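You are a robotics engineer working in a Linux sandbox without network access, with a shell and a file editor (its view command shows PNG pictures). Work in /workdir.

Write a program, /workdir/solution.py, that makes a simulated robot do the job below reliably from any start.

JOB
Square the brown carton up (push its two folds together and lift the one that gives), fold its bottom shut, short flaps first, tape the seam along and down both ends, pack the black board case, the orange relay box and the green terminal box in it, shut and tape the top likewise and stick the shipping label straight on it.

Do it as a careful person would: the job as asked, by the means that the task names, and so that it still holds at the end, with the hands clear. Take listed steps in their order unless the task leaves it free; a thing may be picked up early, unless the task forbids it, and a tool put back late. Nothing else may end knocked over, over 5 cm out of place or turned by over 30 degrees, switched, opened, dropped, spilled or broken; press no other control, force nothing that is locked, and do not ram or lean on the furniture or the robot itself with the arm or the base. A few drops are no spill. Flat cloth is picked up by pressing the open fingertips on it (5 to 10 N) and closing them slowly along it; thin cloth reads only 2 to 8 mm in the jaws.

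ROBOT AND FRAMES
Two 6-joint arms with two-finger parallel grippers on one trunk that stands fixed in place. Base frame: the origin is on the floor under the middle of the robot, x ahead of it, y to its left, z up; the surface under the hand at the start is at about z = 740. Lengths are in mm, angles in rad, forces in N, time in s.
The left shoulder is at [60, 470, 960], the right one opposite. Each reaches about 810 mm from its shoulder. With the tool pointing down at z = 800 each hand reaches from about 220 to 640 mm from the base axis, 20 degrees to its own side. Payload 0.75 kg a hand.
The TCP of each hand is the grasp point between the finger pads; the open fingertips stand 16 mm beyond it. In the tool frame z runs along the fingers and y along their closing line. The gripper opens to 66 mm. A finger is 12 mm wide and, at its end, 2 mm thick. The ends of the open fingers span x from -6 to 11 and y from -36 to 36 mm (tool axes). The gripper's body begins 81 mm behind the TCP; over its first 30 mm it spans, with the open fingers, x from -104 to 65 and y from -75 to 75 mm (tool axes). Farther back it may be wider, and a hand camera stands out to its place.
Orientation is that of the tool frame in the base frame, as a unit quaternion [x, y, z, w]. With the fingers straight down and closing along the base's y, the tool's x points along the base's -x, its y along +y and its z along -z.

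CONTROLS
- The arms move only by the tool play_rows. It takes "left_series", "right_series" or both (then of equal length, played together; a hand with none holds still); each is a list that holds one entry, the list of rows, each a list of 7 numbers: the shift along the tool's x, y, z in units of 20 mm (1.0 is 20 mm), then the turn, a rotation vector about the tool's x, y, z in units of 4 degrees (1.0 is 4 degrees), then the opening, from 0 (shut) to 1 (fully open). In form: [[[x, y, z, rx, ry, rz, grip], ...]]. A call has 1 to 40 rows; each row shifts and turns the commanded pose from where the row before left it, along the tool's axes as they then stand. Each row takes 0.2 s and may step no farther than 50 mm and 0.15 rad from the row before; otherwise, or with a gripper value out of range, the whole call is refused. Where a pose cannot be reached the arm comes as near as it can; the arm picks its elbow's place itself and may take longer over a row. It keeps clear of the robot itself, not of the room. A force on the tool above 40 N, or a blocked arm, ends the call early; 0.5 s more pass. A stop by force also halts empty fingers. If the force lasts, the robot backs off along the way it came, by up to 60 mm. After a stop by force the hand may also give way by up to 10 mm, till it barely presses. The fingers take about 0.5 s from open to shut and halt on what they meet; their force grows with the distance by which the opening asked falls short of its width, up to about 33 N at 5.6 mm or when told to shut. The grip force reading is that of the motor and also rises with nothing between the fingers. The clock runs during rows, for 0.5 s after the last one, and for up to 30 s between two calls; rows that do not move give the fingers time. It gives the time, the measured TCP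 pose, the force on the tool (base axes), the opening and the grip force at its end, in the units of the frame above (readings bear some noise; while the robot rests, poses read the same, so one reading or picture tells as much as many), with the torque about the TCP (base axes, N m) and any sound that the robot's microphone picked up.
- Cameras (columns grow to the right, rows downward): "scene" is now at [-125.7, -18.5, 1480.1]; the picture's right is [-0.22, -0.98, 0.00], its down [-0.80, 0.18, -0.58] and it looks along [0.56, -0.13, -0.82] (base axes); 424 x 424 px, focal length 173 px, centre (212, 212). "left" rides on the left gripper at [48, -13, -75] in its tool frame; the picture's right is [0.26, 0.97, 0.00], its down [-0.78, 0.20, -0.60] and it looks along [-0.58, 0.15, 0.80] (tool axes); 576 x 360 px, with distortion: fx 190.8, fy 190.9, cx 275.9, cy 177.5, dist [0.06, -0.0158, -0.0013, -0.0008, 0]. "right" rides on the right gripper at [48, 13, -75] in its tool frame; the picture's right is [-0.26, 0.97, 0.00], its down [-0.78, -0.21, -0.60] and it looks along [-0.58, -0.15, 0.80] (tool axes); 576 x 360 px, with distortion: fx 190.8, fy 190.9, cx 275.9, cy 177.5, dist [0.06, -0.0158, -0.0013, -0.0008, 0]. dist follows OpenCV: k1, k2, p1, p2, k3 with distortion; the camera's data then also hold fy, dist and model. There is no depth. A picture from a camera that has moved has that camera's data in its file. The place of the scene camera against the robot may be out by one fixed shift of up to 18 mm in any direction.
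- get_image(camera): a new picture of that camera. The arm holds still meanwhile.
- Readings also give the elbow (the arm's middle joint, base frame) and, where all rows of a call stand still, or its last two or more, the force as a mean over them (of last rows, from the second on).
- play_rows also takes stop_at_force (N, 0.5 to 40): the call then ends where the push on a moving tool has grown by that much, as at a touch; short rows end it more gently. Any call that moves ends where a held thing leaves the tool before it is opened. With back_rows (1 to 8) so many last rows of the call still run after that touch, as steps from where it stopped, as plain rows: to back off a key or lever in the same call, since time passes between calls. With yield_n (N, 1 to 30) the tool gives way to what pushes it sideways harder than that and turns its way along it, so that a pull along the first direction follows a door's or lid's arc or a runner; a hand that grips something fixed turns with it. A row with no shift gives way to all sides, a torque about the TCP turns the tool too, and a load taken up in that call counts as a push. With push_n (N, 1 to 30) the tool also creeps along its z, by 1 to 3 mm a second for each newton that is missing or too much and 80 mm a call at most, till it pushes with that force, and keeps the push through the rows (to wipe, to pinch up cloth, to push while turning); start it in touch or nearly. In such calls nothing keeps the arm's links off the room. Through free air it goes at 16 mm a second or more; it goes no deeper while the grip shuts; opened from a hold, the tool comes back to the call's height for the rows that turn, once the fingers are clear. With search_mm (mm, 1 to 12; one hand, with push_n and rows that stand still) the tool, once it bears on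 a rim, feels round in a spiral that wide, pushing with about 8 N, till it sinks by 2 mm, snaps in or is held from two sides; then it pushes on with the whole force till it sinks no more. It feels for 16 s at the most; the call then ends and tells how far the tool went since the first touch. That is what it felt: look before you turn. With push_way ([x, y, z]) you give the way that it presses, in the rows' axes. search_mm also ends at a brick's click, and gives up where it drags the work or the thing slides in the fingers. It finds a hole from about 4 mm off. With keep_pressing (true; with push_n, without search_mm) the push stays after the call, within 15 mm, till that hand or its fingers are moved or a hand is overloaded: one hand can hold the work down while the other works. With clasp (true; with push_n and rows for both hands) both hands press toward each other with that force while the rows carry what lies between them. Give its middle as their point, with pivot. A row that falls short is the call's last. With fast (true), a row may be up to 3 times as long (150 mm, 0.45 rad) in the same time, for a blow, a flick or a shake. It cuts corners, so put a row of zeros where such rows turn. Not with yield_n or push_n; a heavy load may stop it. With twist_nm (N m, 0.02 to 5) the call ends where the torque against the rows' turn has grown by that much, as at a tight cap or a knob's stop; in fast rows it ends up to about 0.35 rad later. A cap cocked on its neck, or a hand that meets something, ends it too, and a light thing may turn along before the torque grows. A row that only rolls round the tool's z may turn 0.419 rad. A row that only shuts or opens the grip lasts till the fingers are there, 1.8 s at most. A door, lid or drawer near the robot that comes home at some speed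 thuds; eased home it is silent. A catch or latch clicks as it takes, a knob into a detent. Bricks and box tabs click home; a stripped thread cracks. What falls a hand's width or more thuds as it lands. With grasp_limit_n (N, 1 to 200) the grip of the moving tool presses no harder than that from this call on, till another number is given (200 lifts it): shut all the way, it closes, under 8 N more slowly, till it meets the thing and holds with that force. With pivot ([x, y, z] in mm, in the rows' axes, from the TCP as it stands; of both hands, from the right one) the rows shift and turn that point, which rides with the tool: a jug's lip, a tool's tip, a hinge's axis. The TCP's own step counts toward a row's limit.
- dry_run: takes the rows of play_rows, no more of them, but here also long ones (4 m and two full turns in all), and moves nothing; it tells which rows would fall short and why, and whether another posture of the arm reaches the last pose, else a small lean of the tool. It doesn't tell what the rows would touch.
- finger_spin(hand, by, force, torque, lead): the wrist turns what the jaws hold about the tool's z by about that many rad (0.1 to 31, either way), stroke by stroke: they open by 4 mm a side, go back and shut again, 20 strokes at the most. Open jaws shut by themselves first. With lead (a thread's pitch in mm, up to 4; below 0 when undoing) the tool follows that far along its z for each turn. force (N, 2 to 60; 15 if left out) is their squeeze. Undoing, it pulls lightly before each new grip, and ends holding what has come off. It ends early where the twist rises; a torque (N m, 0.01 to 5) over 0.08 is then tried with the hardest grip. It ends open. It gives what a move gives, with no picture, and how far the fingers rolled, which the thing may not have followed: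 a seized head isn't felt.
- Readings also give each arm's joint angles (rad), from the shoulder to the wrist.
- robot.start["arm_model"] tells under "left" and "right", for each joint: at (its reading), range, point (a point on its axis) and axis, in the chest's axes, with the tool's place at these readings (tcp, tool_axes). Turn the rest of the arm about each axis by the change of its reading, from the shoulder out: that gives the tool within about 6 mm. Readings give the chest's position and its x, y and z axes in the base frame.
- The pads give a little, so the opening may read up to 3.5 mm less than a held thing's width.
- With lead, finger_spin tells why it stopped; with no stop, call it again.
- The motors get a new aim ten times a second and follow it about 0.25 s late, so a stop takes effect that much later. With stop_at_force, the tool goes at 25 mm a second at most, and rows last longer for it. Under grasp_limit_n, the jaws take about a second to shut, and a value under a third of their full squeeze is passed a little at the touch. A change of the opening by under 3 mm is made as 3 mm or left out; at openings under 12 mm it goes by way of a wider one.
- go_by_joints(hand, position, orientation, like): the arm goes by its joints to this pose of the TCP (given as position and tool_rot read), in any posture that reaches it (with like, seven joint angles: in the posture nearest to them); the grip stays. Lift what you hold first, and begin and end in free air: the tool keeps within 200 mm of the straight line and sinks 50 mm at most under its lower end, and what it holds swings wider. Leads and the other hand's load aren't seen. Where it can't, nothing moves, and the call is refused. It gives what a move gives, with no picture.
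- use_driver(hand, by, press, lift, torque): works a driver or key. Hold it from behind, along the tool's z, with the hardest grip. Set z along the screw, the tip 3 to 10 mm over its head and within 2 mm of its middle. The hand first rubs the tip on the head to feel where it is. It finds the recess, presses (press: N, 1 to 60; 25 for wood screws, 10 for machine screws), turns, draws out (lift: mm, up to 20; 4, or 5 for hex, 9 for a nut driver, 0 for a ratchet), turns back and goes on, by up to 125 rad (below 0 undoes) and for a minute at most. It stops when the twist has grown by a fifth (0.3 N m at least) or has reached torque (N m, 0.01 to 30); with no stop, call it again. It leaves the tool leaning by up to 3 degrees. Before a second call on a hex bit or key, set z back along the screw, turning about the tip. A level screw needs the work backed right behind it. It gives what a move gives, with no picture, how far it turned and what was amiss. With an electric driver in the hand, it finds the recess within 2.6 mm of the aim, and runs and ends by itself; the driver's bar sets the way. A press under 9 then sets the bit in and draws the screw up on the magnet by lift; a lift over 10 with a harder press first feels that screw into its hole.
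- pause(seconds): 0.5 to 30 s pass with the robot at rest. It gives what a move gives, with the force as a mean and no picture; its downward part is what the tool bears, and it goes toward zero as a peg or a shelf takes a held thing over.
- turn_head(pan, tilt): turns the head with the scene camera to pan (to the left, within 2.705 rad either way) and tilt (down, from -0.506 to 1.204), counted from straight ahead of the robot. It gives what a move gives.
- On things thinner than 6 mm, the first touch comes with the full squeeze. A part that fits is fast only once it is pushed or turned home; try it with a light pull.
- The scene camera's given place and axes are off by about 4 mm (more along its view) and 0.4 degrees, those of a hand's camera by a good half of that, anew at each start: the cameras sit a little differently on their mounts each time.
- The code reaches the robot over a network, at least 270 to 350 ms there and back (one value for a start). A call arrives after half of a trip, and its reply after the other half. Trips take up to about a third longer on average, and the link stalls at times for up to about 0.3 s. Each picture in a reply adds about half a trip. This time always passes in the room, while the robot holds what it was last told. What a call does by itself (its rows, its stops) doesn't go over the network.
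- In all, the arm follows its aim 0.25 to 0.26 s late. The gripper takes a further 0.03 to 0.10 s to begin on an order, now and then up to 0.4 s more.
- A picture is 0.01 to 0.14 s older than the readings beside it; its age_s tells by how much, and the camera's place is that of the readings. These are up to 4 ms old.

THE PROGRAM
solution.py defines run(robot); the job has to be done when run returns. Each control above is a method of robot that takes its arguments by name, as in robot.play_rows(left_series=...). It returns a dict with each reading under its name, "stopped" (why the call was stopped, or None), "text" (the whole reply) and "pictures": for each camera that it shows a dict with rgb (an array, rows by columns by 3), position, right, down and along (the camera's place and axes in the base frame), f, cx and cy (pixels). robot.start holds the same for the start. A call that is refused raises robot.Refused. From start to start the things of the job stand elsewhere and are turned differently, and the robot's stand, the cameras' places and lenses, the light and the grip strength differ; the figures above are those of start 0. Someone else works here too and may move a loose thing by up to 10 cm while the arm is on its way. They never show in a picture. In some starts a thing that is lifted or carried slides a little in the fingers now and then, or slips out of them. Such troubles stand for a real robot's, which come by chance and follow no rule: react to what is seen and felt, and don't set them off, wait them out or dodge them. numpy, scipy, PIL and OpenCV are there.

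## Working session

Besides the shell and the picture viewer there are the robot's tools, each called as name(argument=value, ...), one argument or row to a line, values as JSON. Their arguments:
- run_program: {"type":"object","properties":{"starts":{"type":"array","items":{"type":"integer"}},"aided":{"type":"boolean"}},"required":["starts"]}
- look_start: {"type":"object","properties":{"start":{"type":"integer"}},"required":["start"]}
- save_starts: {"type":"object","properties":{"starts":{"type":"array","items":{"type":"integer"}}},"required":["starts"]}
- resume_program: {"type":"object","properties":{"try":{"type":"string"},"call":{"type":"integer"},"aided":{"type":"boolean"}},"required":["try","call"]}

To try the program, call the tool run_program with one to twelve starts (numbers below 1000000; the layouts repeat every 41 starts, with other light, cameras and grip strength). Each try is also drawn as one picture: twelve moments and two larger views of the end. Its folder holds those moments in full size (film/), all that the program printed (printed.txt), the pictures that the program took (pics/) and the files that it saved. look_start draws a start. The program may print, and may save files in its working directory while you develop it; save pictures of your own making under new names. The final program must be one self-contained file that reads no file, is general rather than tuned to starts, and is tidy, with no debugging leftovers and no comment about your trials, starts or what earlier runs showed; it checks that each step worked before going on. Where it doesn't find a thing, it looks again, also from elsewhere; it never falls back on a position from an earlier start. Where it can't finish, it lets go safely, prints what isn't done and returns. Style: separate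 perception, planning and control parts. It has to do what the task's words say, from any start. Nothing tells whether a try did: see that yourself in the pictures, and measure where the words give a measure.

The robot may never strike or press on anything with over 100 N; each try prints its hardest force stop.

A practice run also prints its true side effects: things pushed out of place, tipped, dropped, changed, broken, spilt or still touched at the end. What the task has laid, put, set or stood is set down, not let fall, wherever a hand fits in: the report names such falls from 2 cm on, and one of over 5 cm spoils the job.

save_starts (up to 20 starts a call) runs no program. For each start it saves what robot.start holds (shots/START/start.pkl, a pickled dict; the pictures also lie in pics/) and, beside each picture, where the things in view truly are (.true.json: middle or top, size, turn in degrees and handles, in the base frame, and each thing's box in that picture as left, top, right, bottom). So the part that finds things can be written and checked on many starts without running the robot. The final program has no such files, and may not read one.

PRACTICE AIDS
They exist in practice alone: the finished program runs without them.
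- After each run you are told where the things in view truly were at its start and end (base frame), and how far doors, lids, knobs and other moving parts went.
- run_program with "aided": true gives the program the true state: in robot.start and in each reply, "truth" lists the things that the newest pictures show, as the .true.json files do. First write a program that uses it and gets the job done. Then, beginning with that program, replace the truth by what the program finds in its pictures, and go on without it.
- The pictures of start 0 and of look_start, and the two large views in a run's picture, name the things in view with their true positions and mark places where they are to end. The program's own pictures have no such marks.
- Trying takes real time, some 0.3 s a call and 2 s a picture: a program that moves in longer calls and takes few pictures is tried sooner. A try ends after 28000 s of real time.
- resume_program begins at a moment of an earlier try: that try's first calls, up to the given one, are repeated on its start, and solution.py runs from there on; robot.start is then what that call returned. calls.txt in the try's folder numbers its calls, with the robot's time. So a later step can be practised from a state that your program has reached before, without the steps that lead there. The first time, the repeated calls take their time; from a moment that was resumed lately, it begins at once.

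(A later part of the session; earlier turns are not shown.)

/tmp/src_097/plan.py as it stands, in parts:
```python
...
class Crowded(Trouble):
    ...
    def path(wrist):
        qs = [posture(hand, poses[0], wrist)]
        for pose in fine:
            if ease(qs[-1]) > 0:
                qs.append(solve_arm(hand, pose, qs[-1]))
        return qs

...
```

View /workdir/v/a1.png

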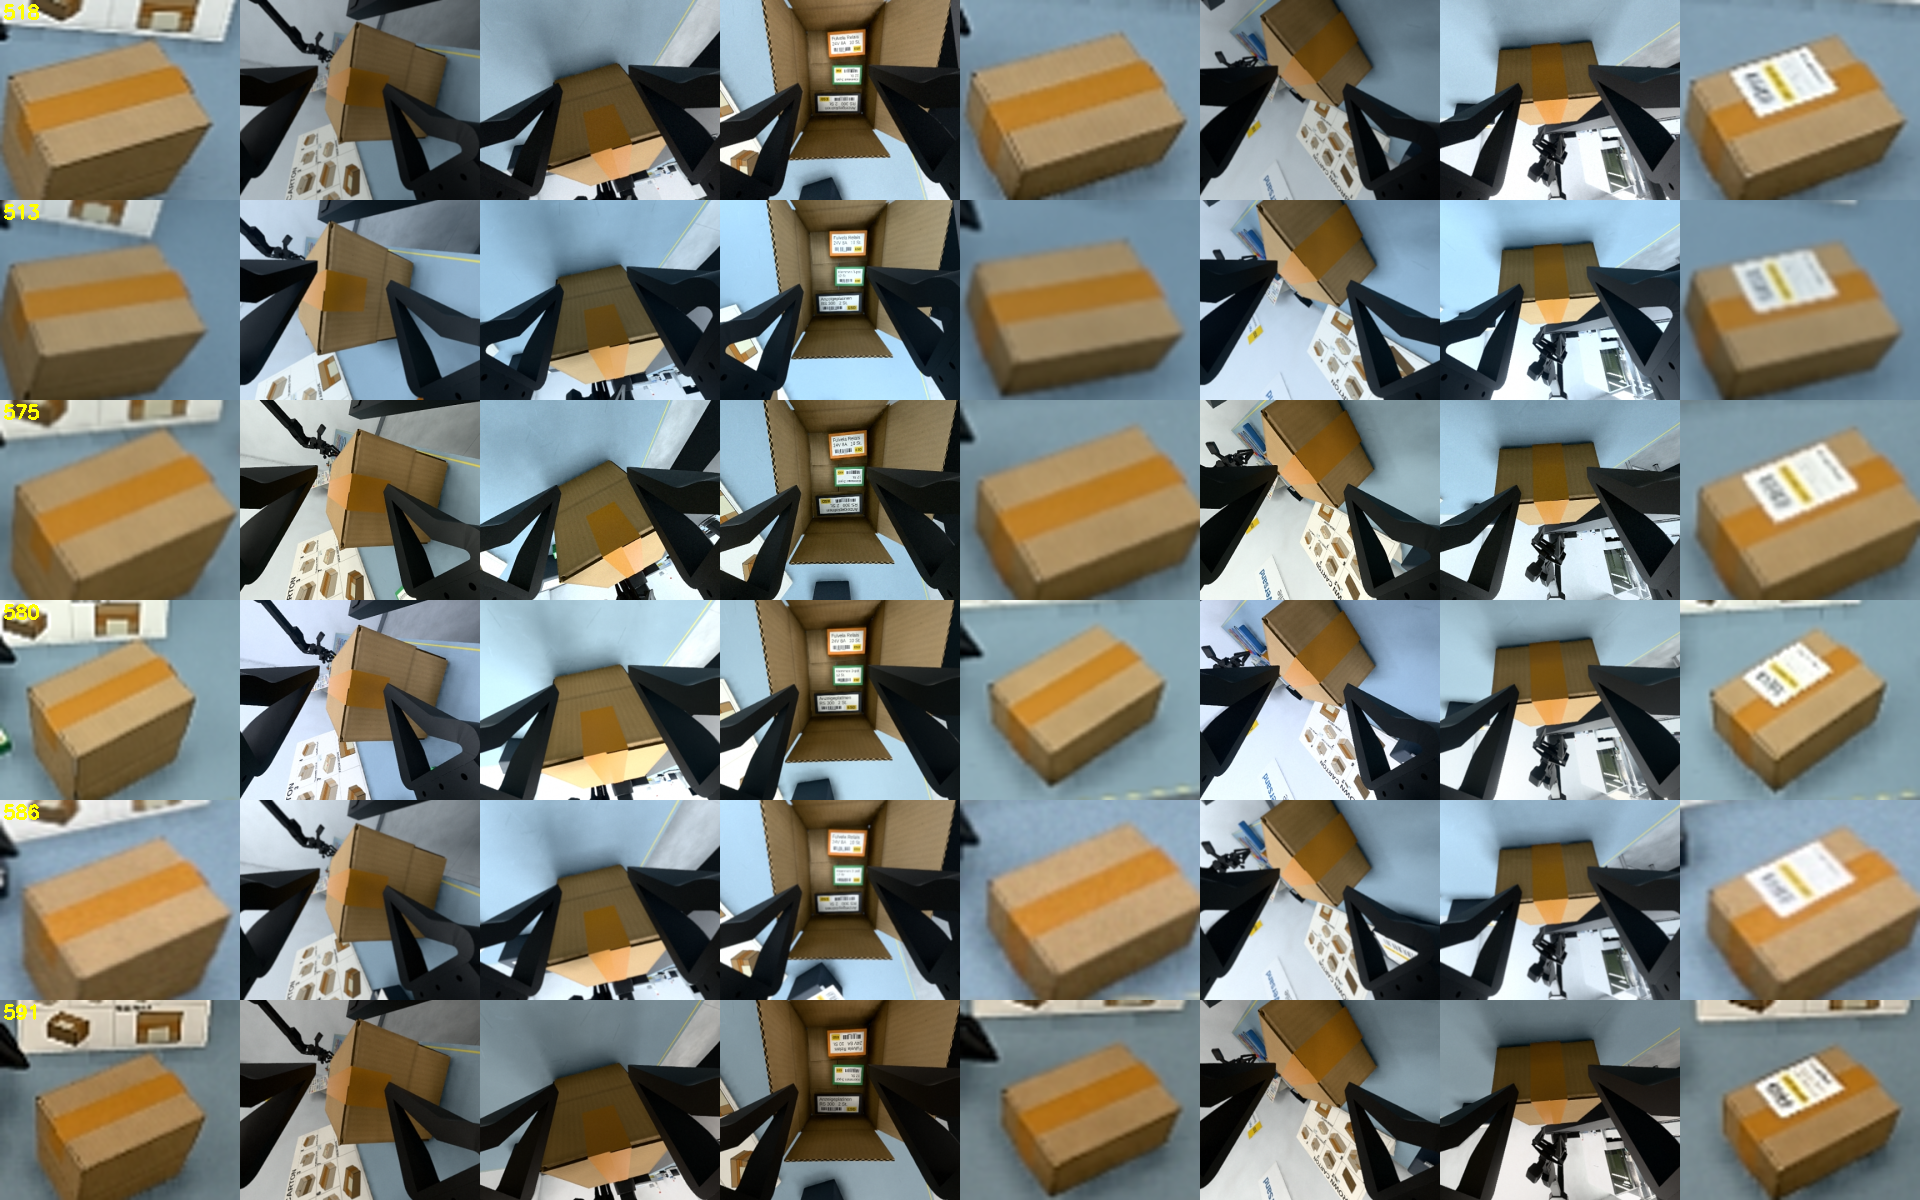

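View /workdir/v/a2.png

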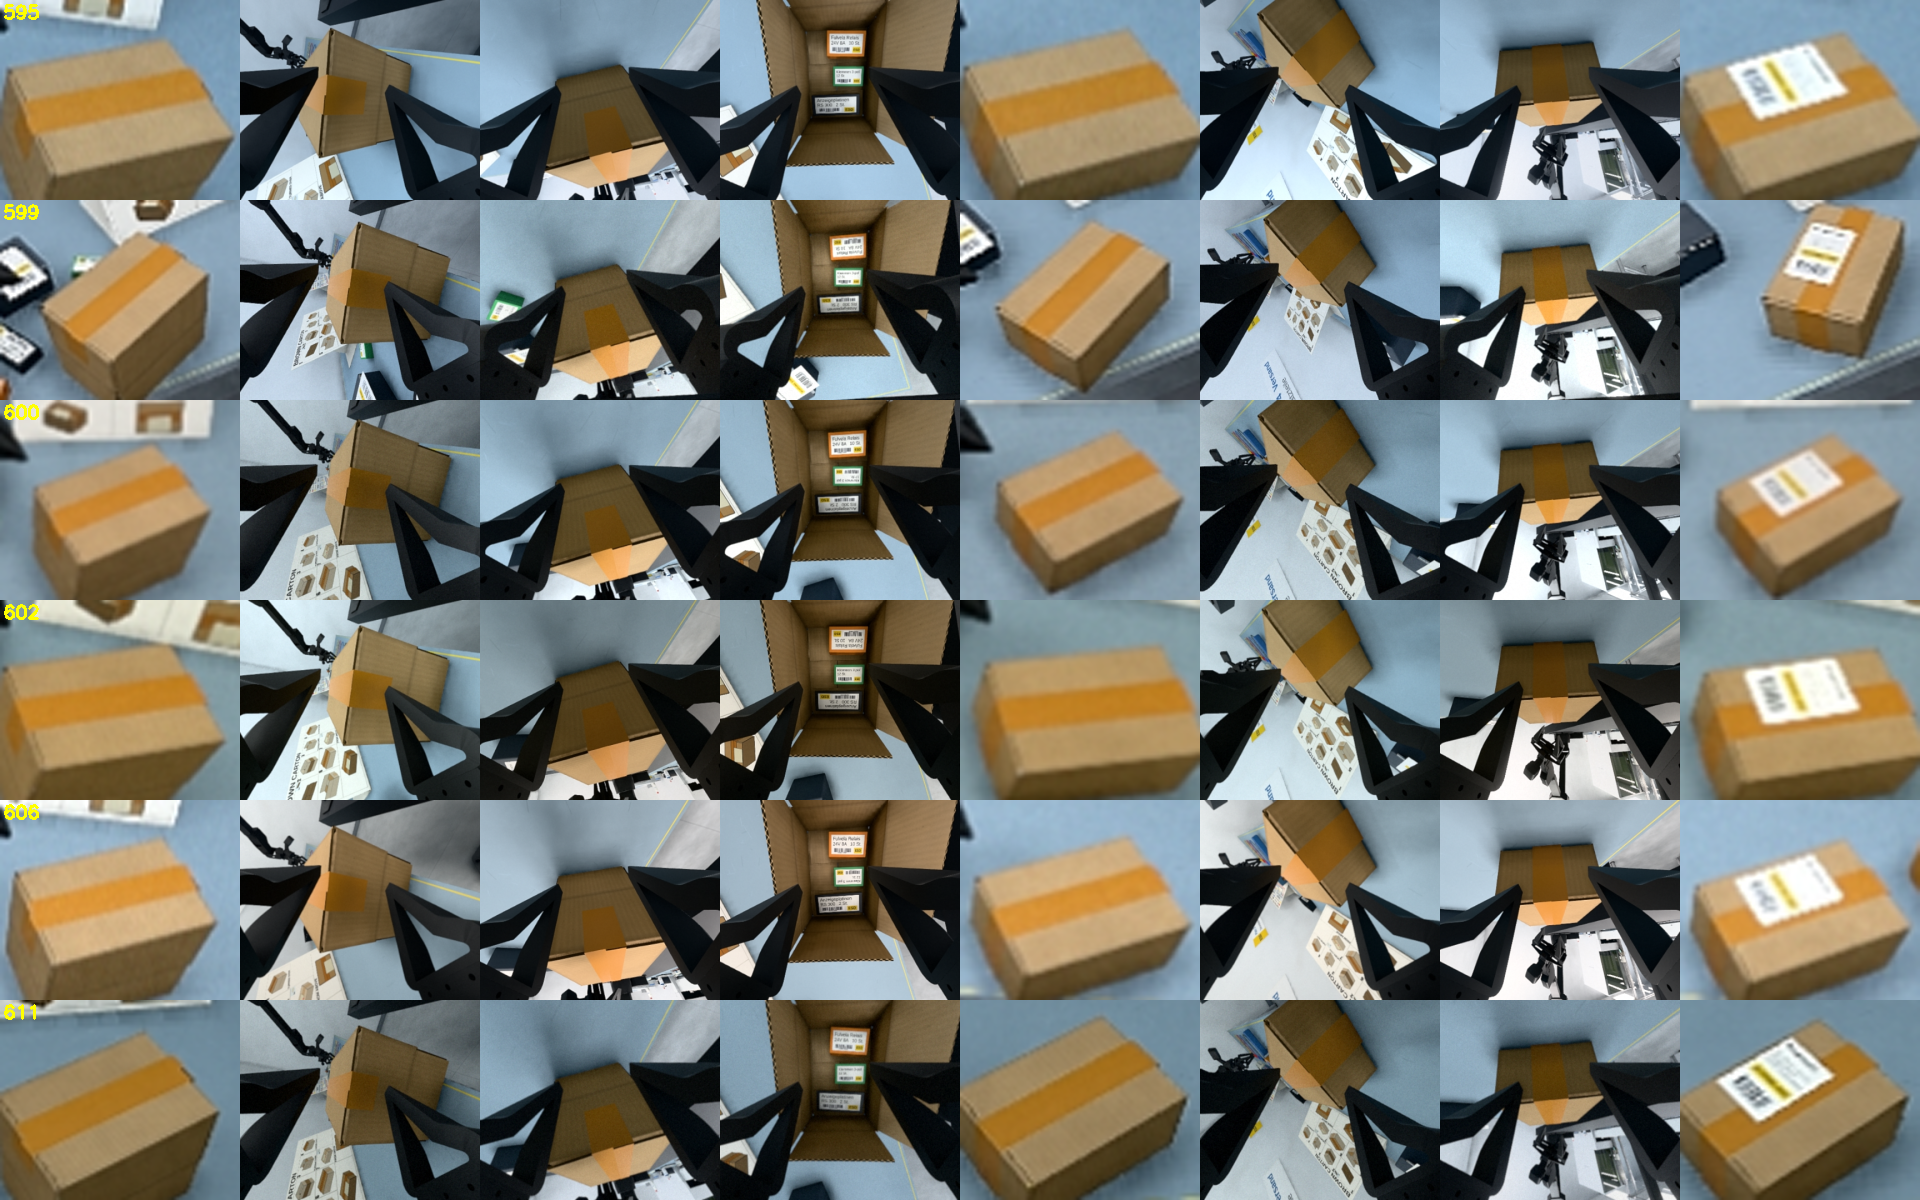

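```bash
cd /workdir && python3 v/ver.py 097 580 611 >/dev/null 2>&1; python3 - <<'EOF'
import glob,os,cv2,numpy as np,json
for s in (591,595,602):
    fs=sorted(glob.glob(f'runs/097_start{s}/pics/*.png')); print(s,[os.path.basename(f)[:-4].replace('scene','s').replace('right','R').replace('left','L') for f in fs if 'left' in f][:22])
EOF
grep -n "Trouble\|stop" runs/097_start595/calls.txt runs/097_start591/calls.txt | head -4; grep -n "within=" src/moves.py | cut -c1-150
```

```text
591 ['000_L', '011_L', '013_L', '016_L', '019_L', '022_L', '024_L', '027_L', '030_L', '110_L', '245_L', '259_L', '272_L', '306_L', '326_L', '399_L', '415_L', '456_L', '494_L', '608_L', '623_L', '635_L']
595 ['000_L', '011_L', '013_L', '016_L', '018_L', '021_L', '024_L', '029_L', '032_L', '114_L', '250_L', '264_L', '275_L', '307_L', '327_L', '401_L', '415_L', '459_L', '500_L', '622_L', '638_L', '649_L']
602 ['000_L', '010_L', '013_L', '015_L', '018_L', '021_L', '025_L', '028_L', '030_L', '123_L', '333_L', '347_L', '358_L', '392_L', '414_L', '430_L', '506_L', '553_L', '595_L', '706_L', '720_L', '731_L']
197:            + [dict(left=way, right=against(way, 4), pace=8, within=20) for way in ways]
219:    return ([dict(right=(at(-22, 62, 0)[0], 0))] + [dict(right=way, left=against(way, 7), pace=8, within=24) for way in ways]
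255:    return ([dict(left=(ready.shifted(40 * Z), OPEN)), dict(left=ready, pace=10, within=9), dict(left=ready, settle=1.5)]
```

View /workdir/v/b.png

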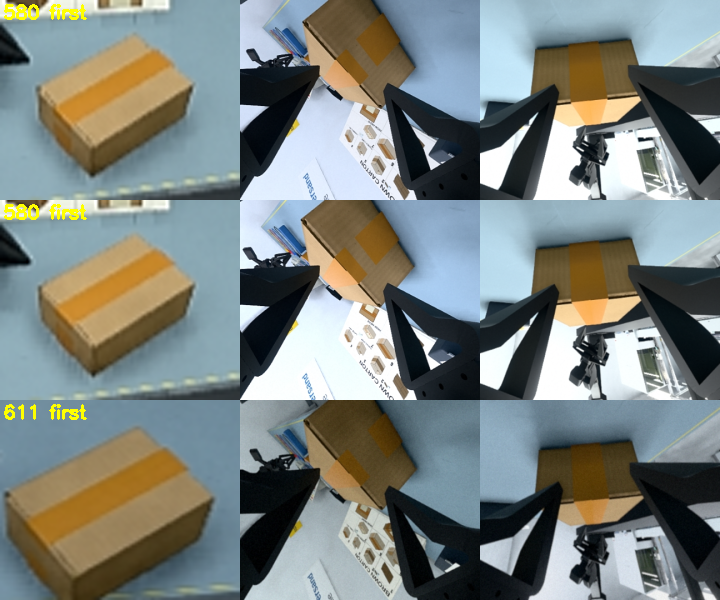

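View /workdir/runs/097_start580/film.png

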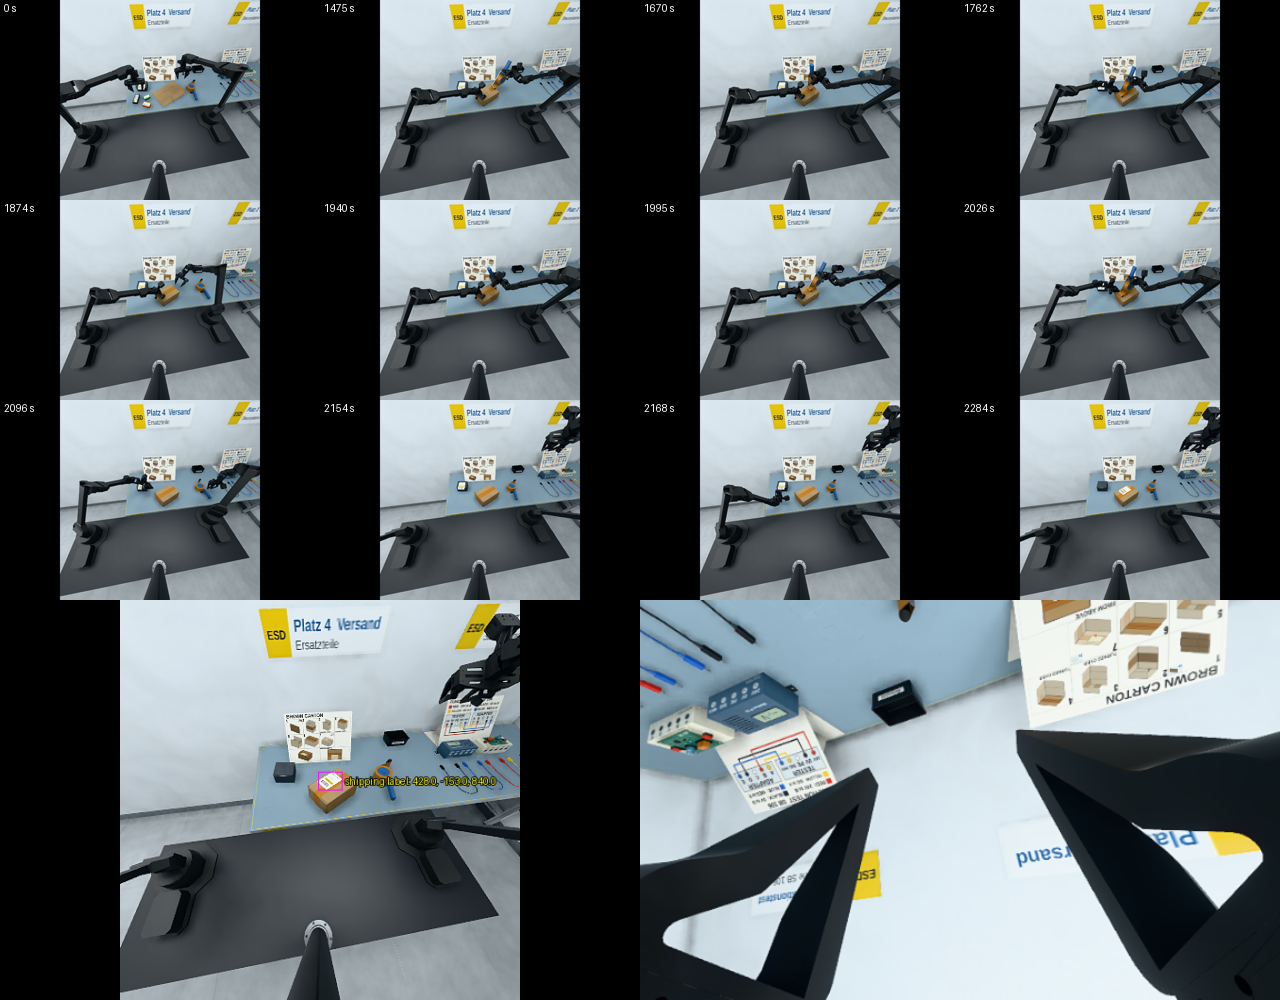

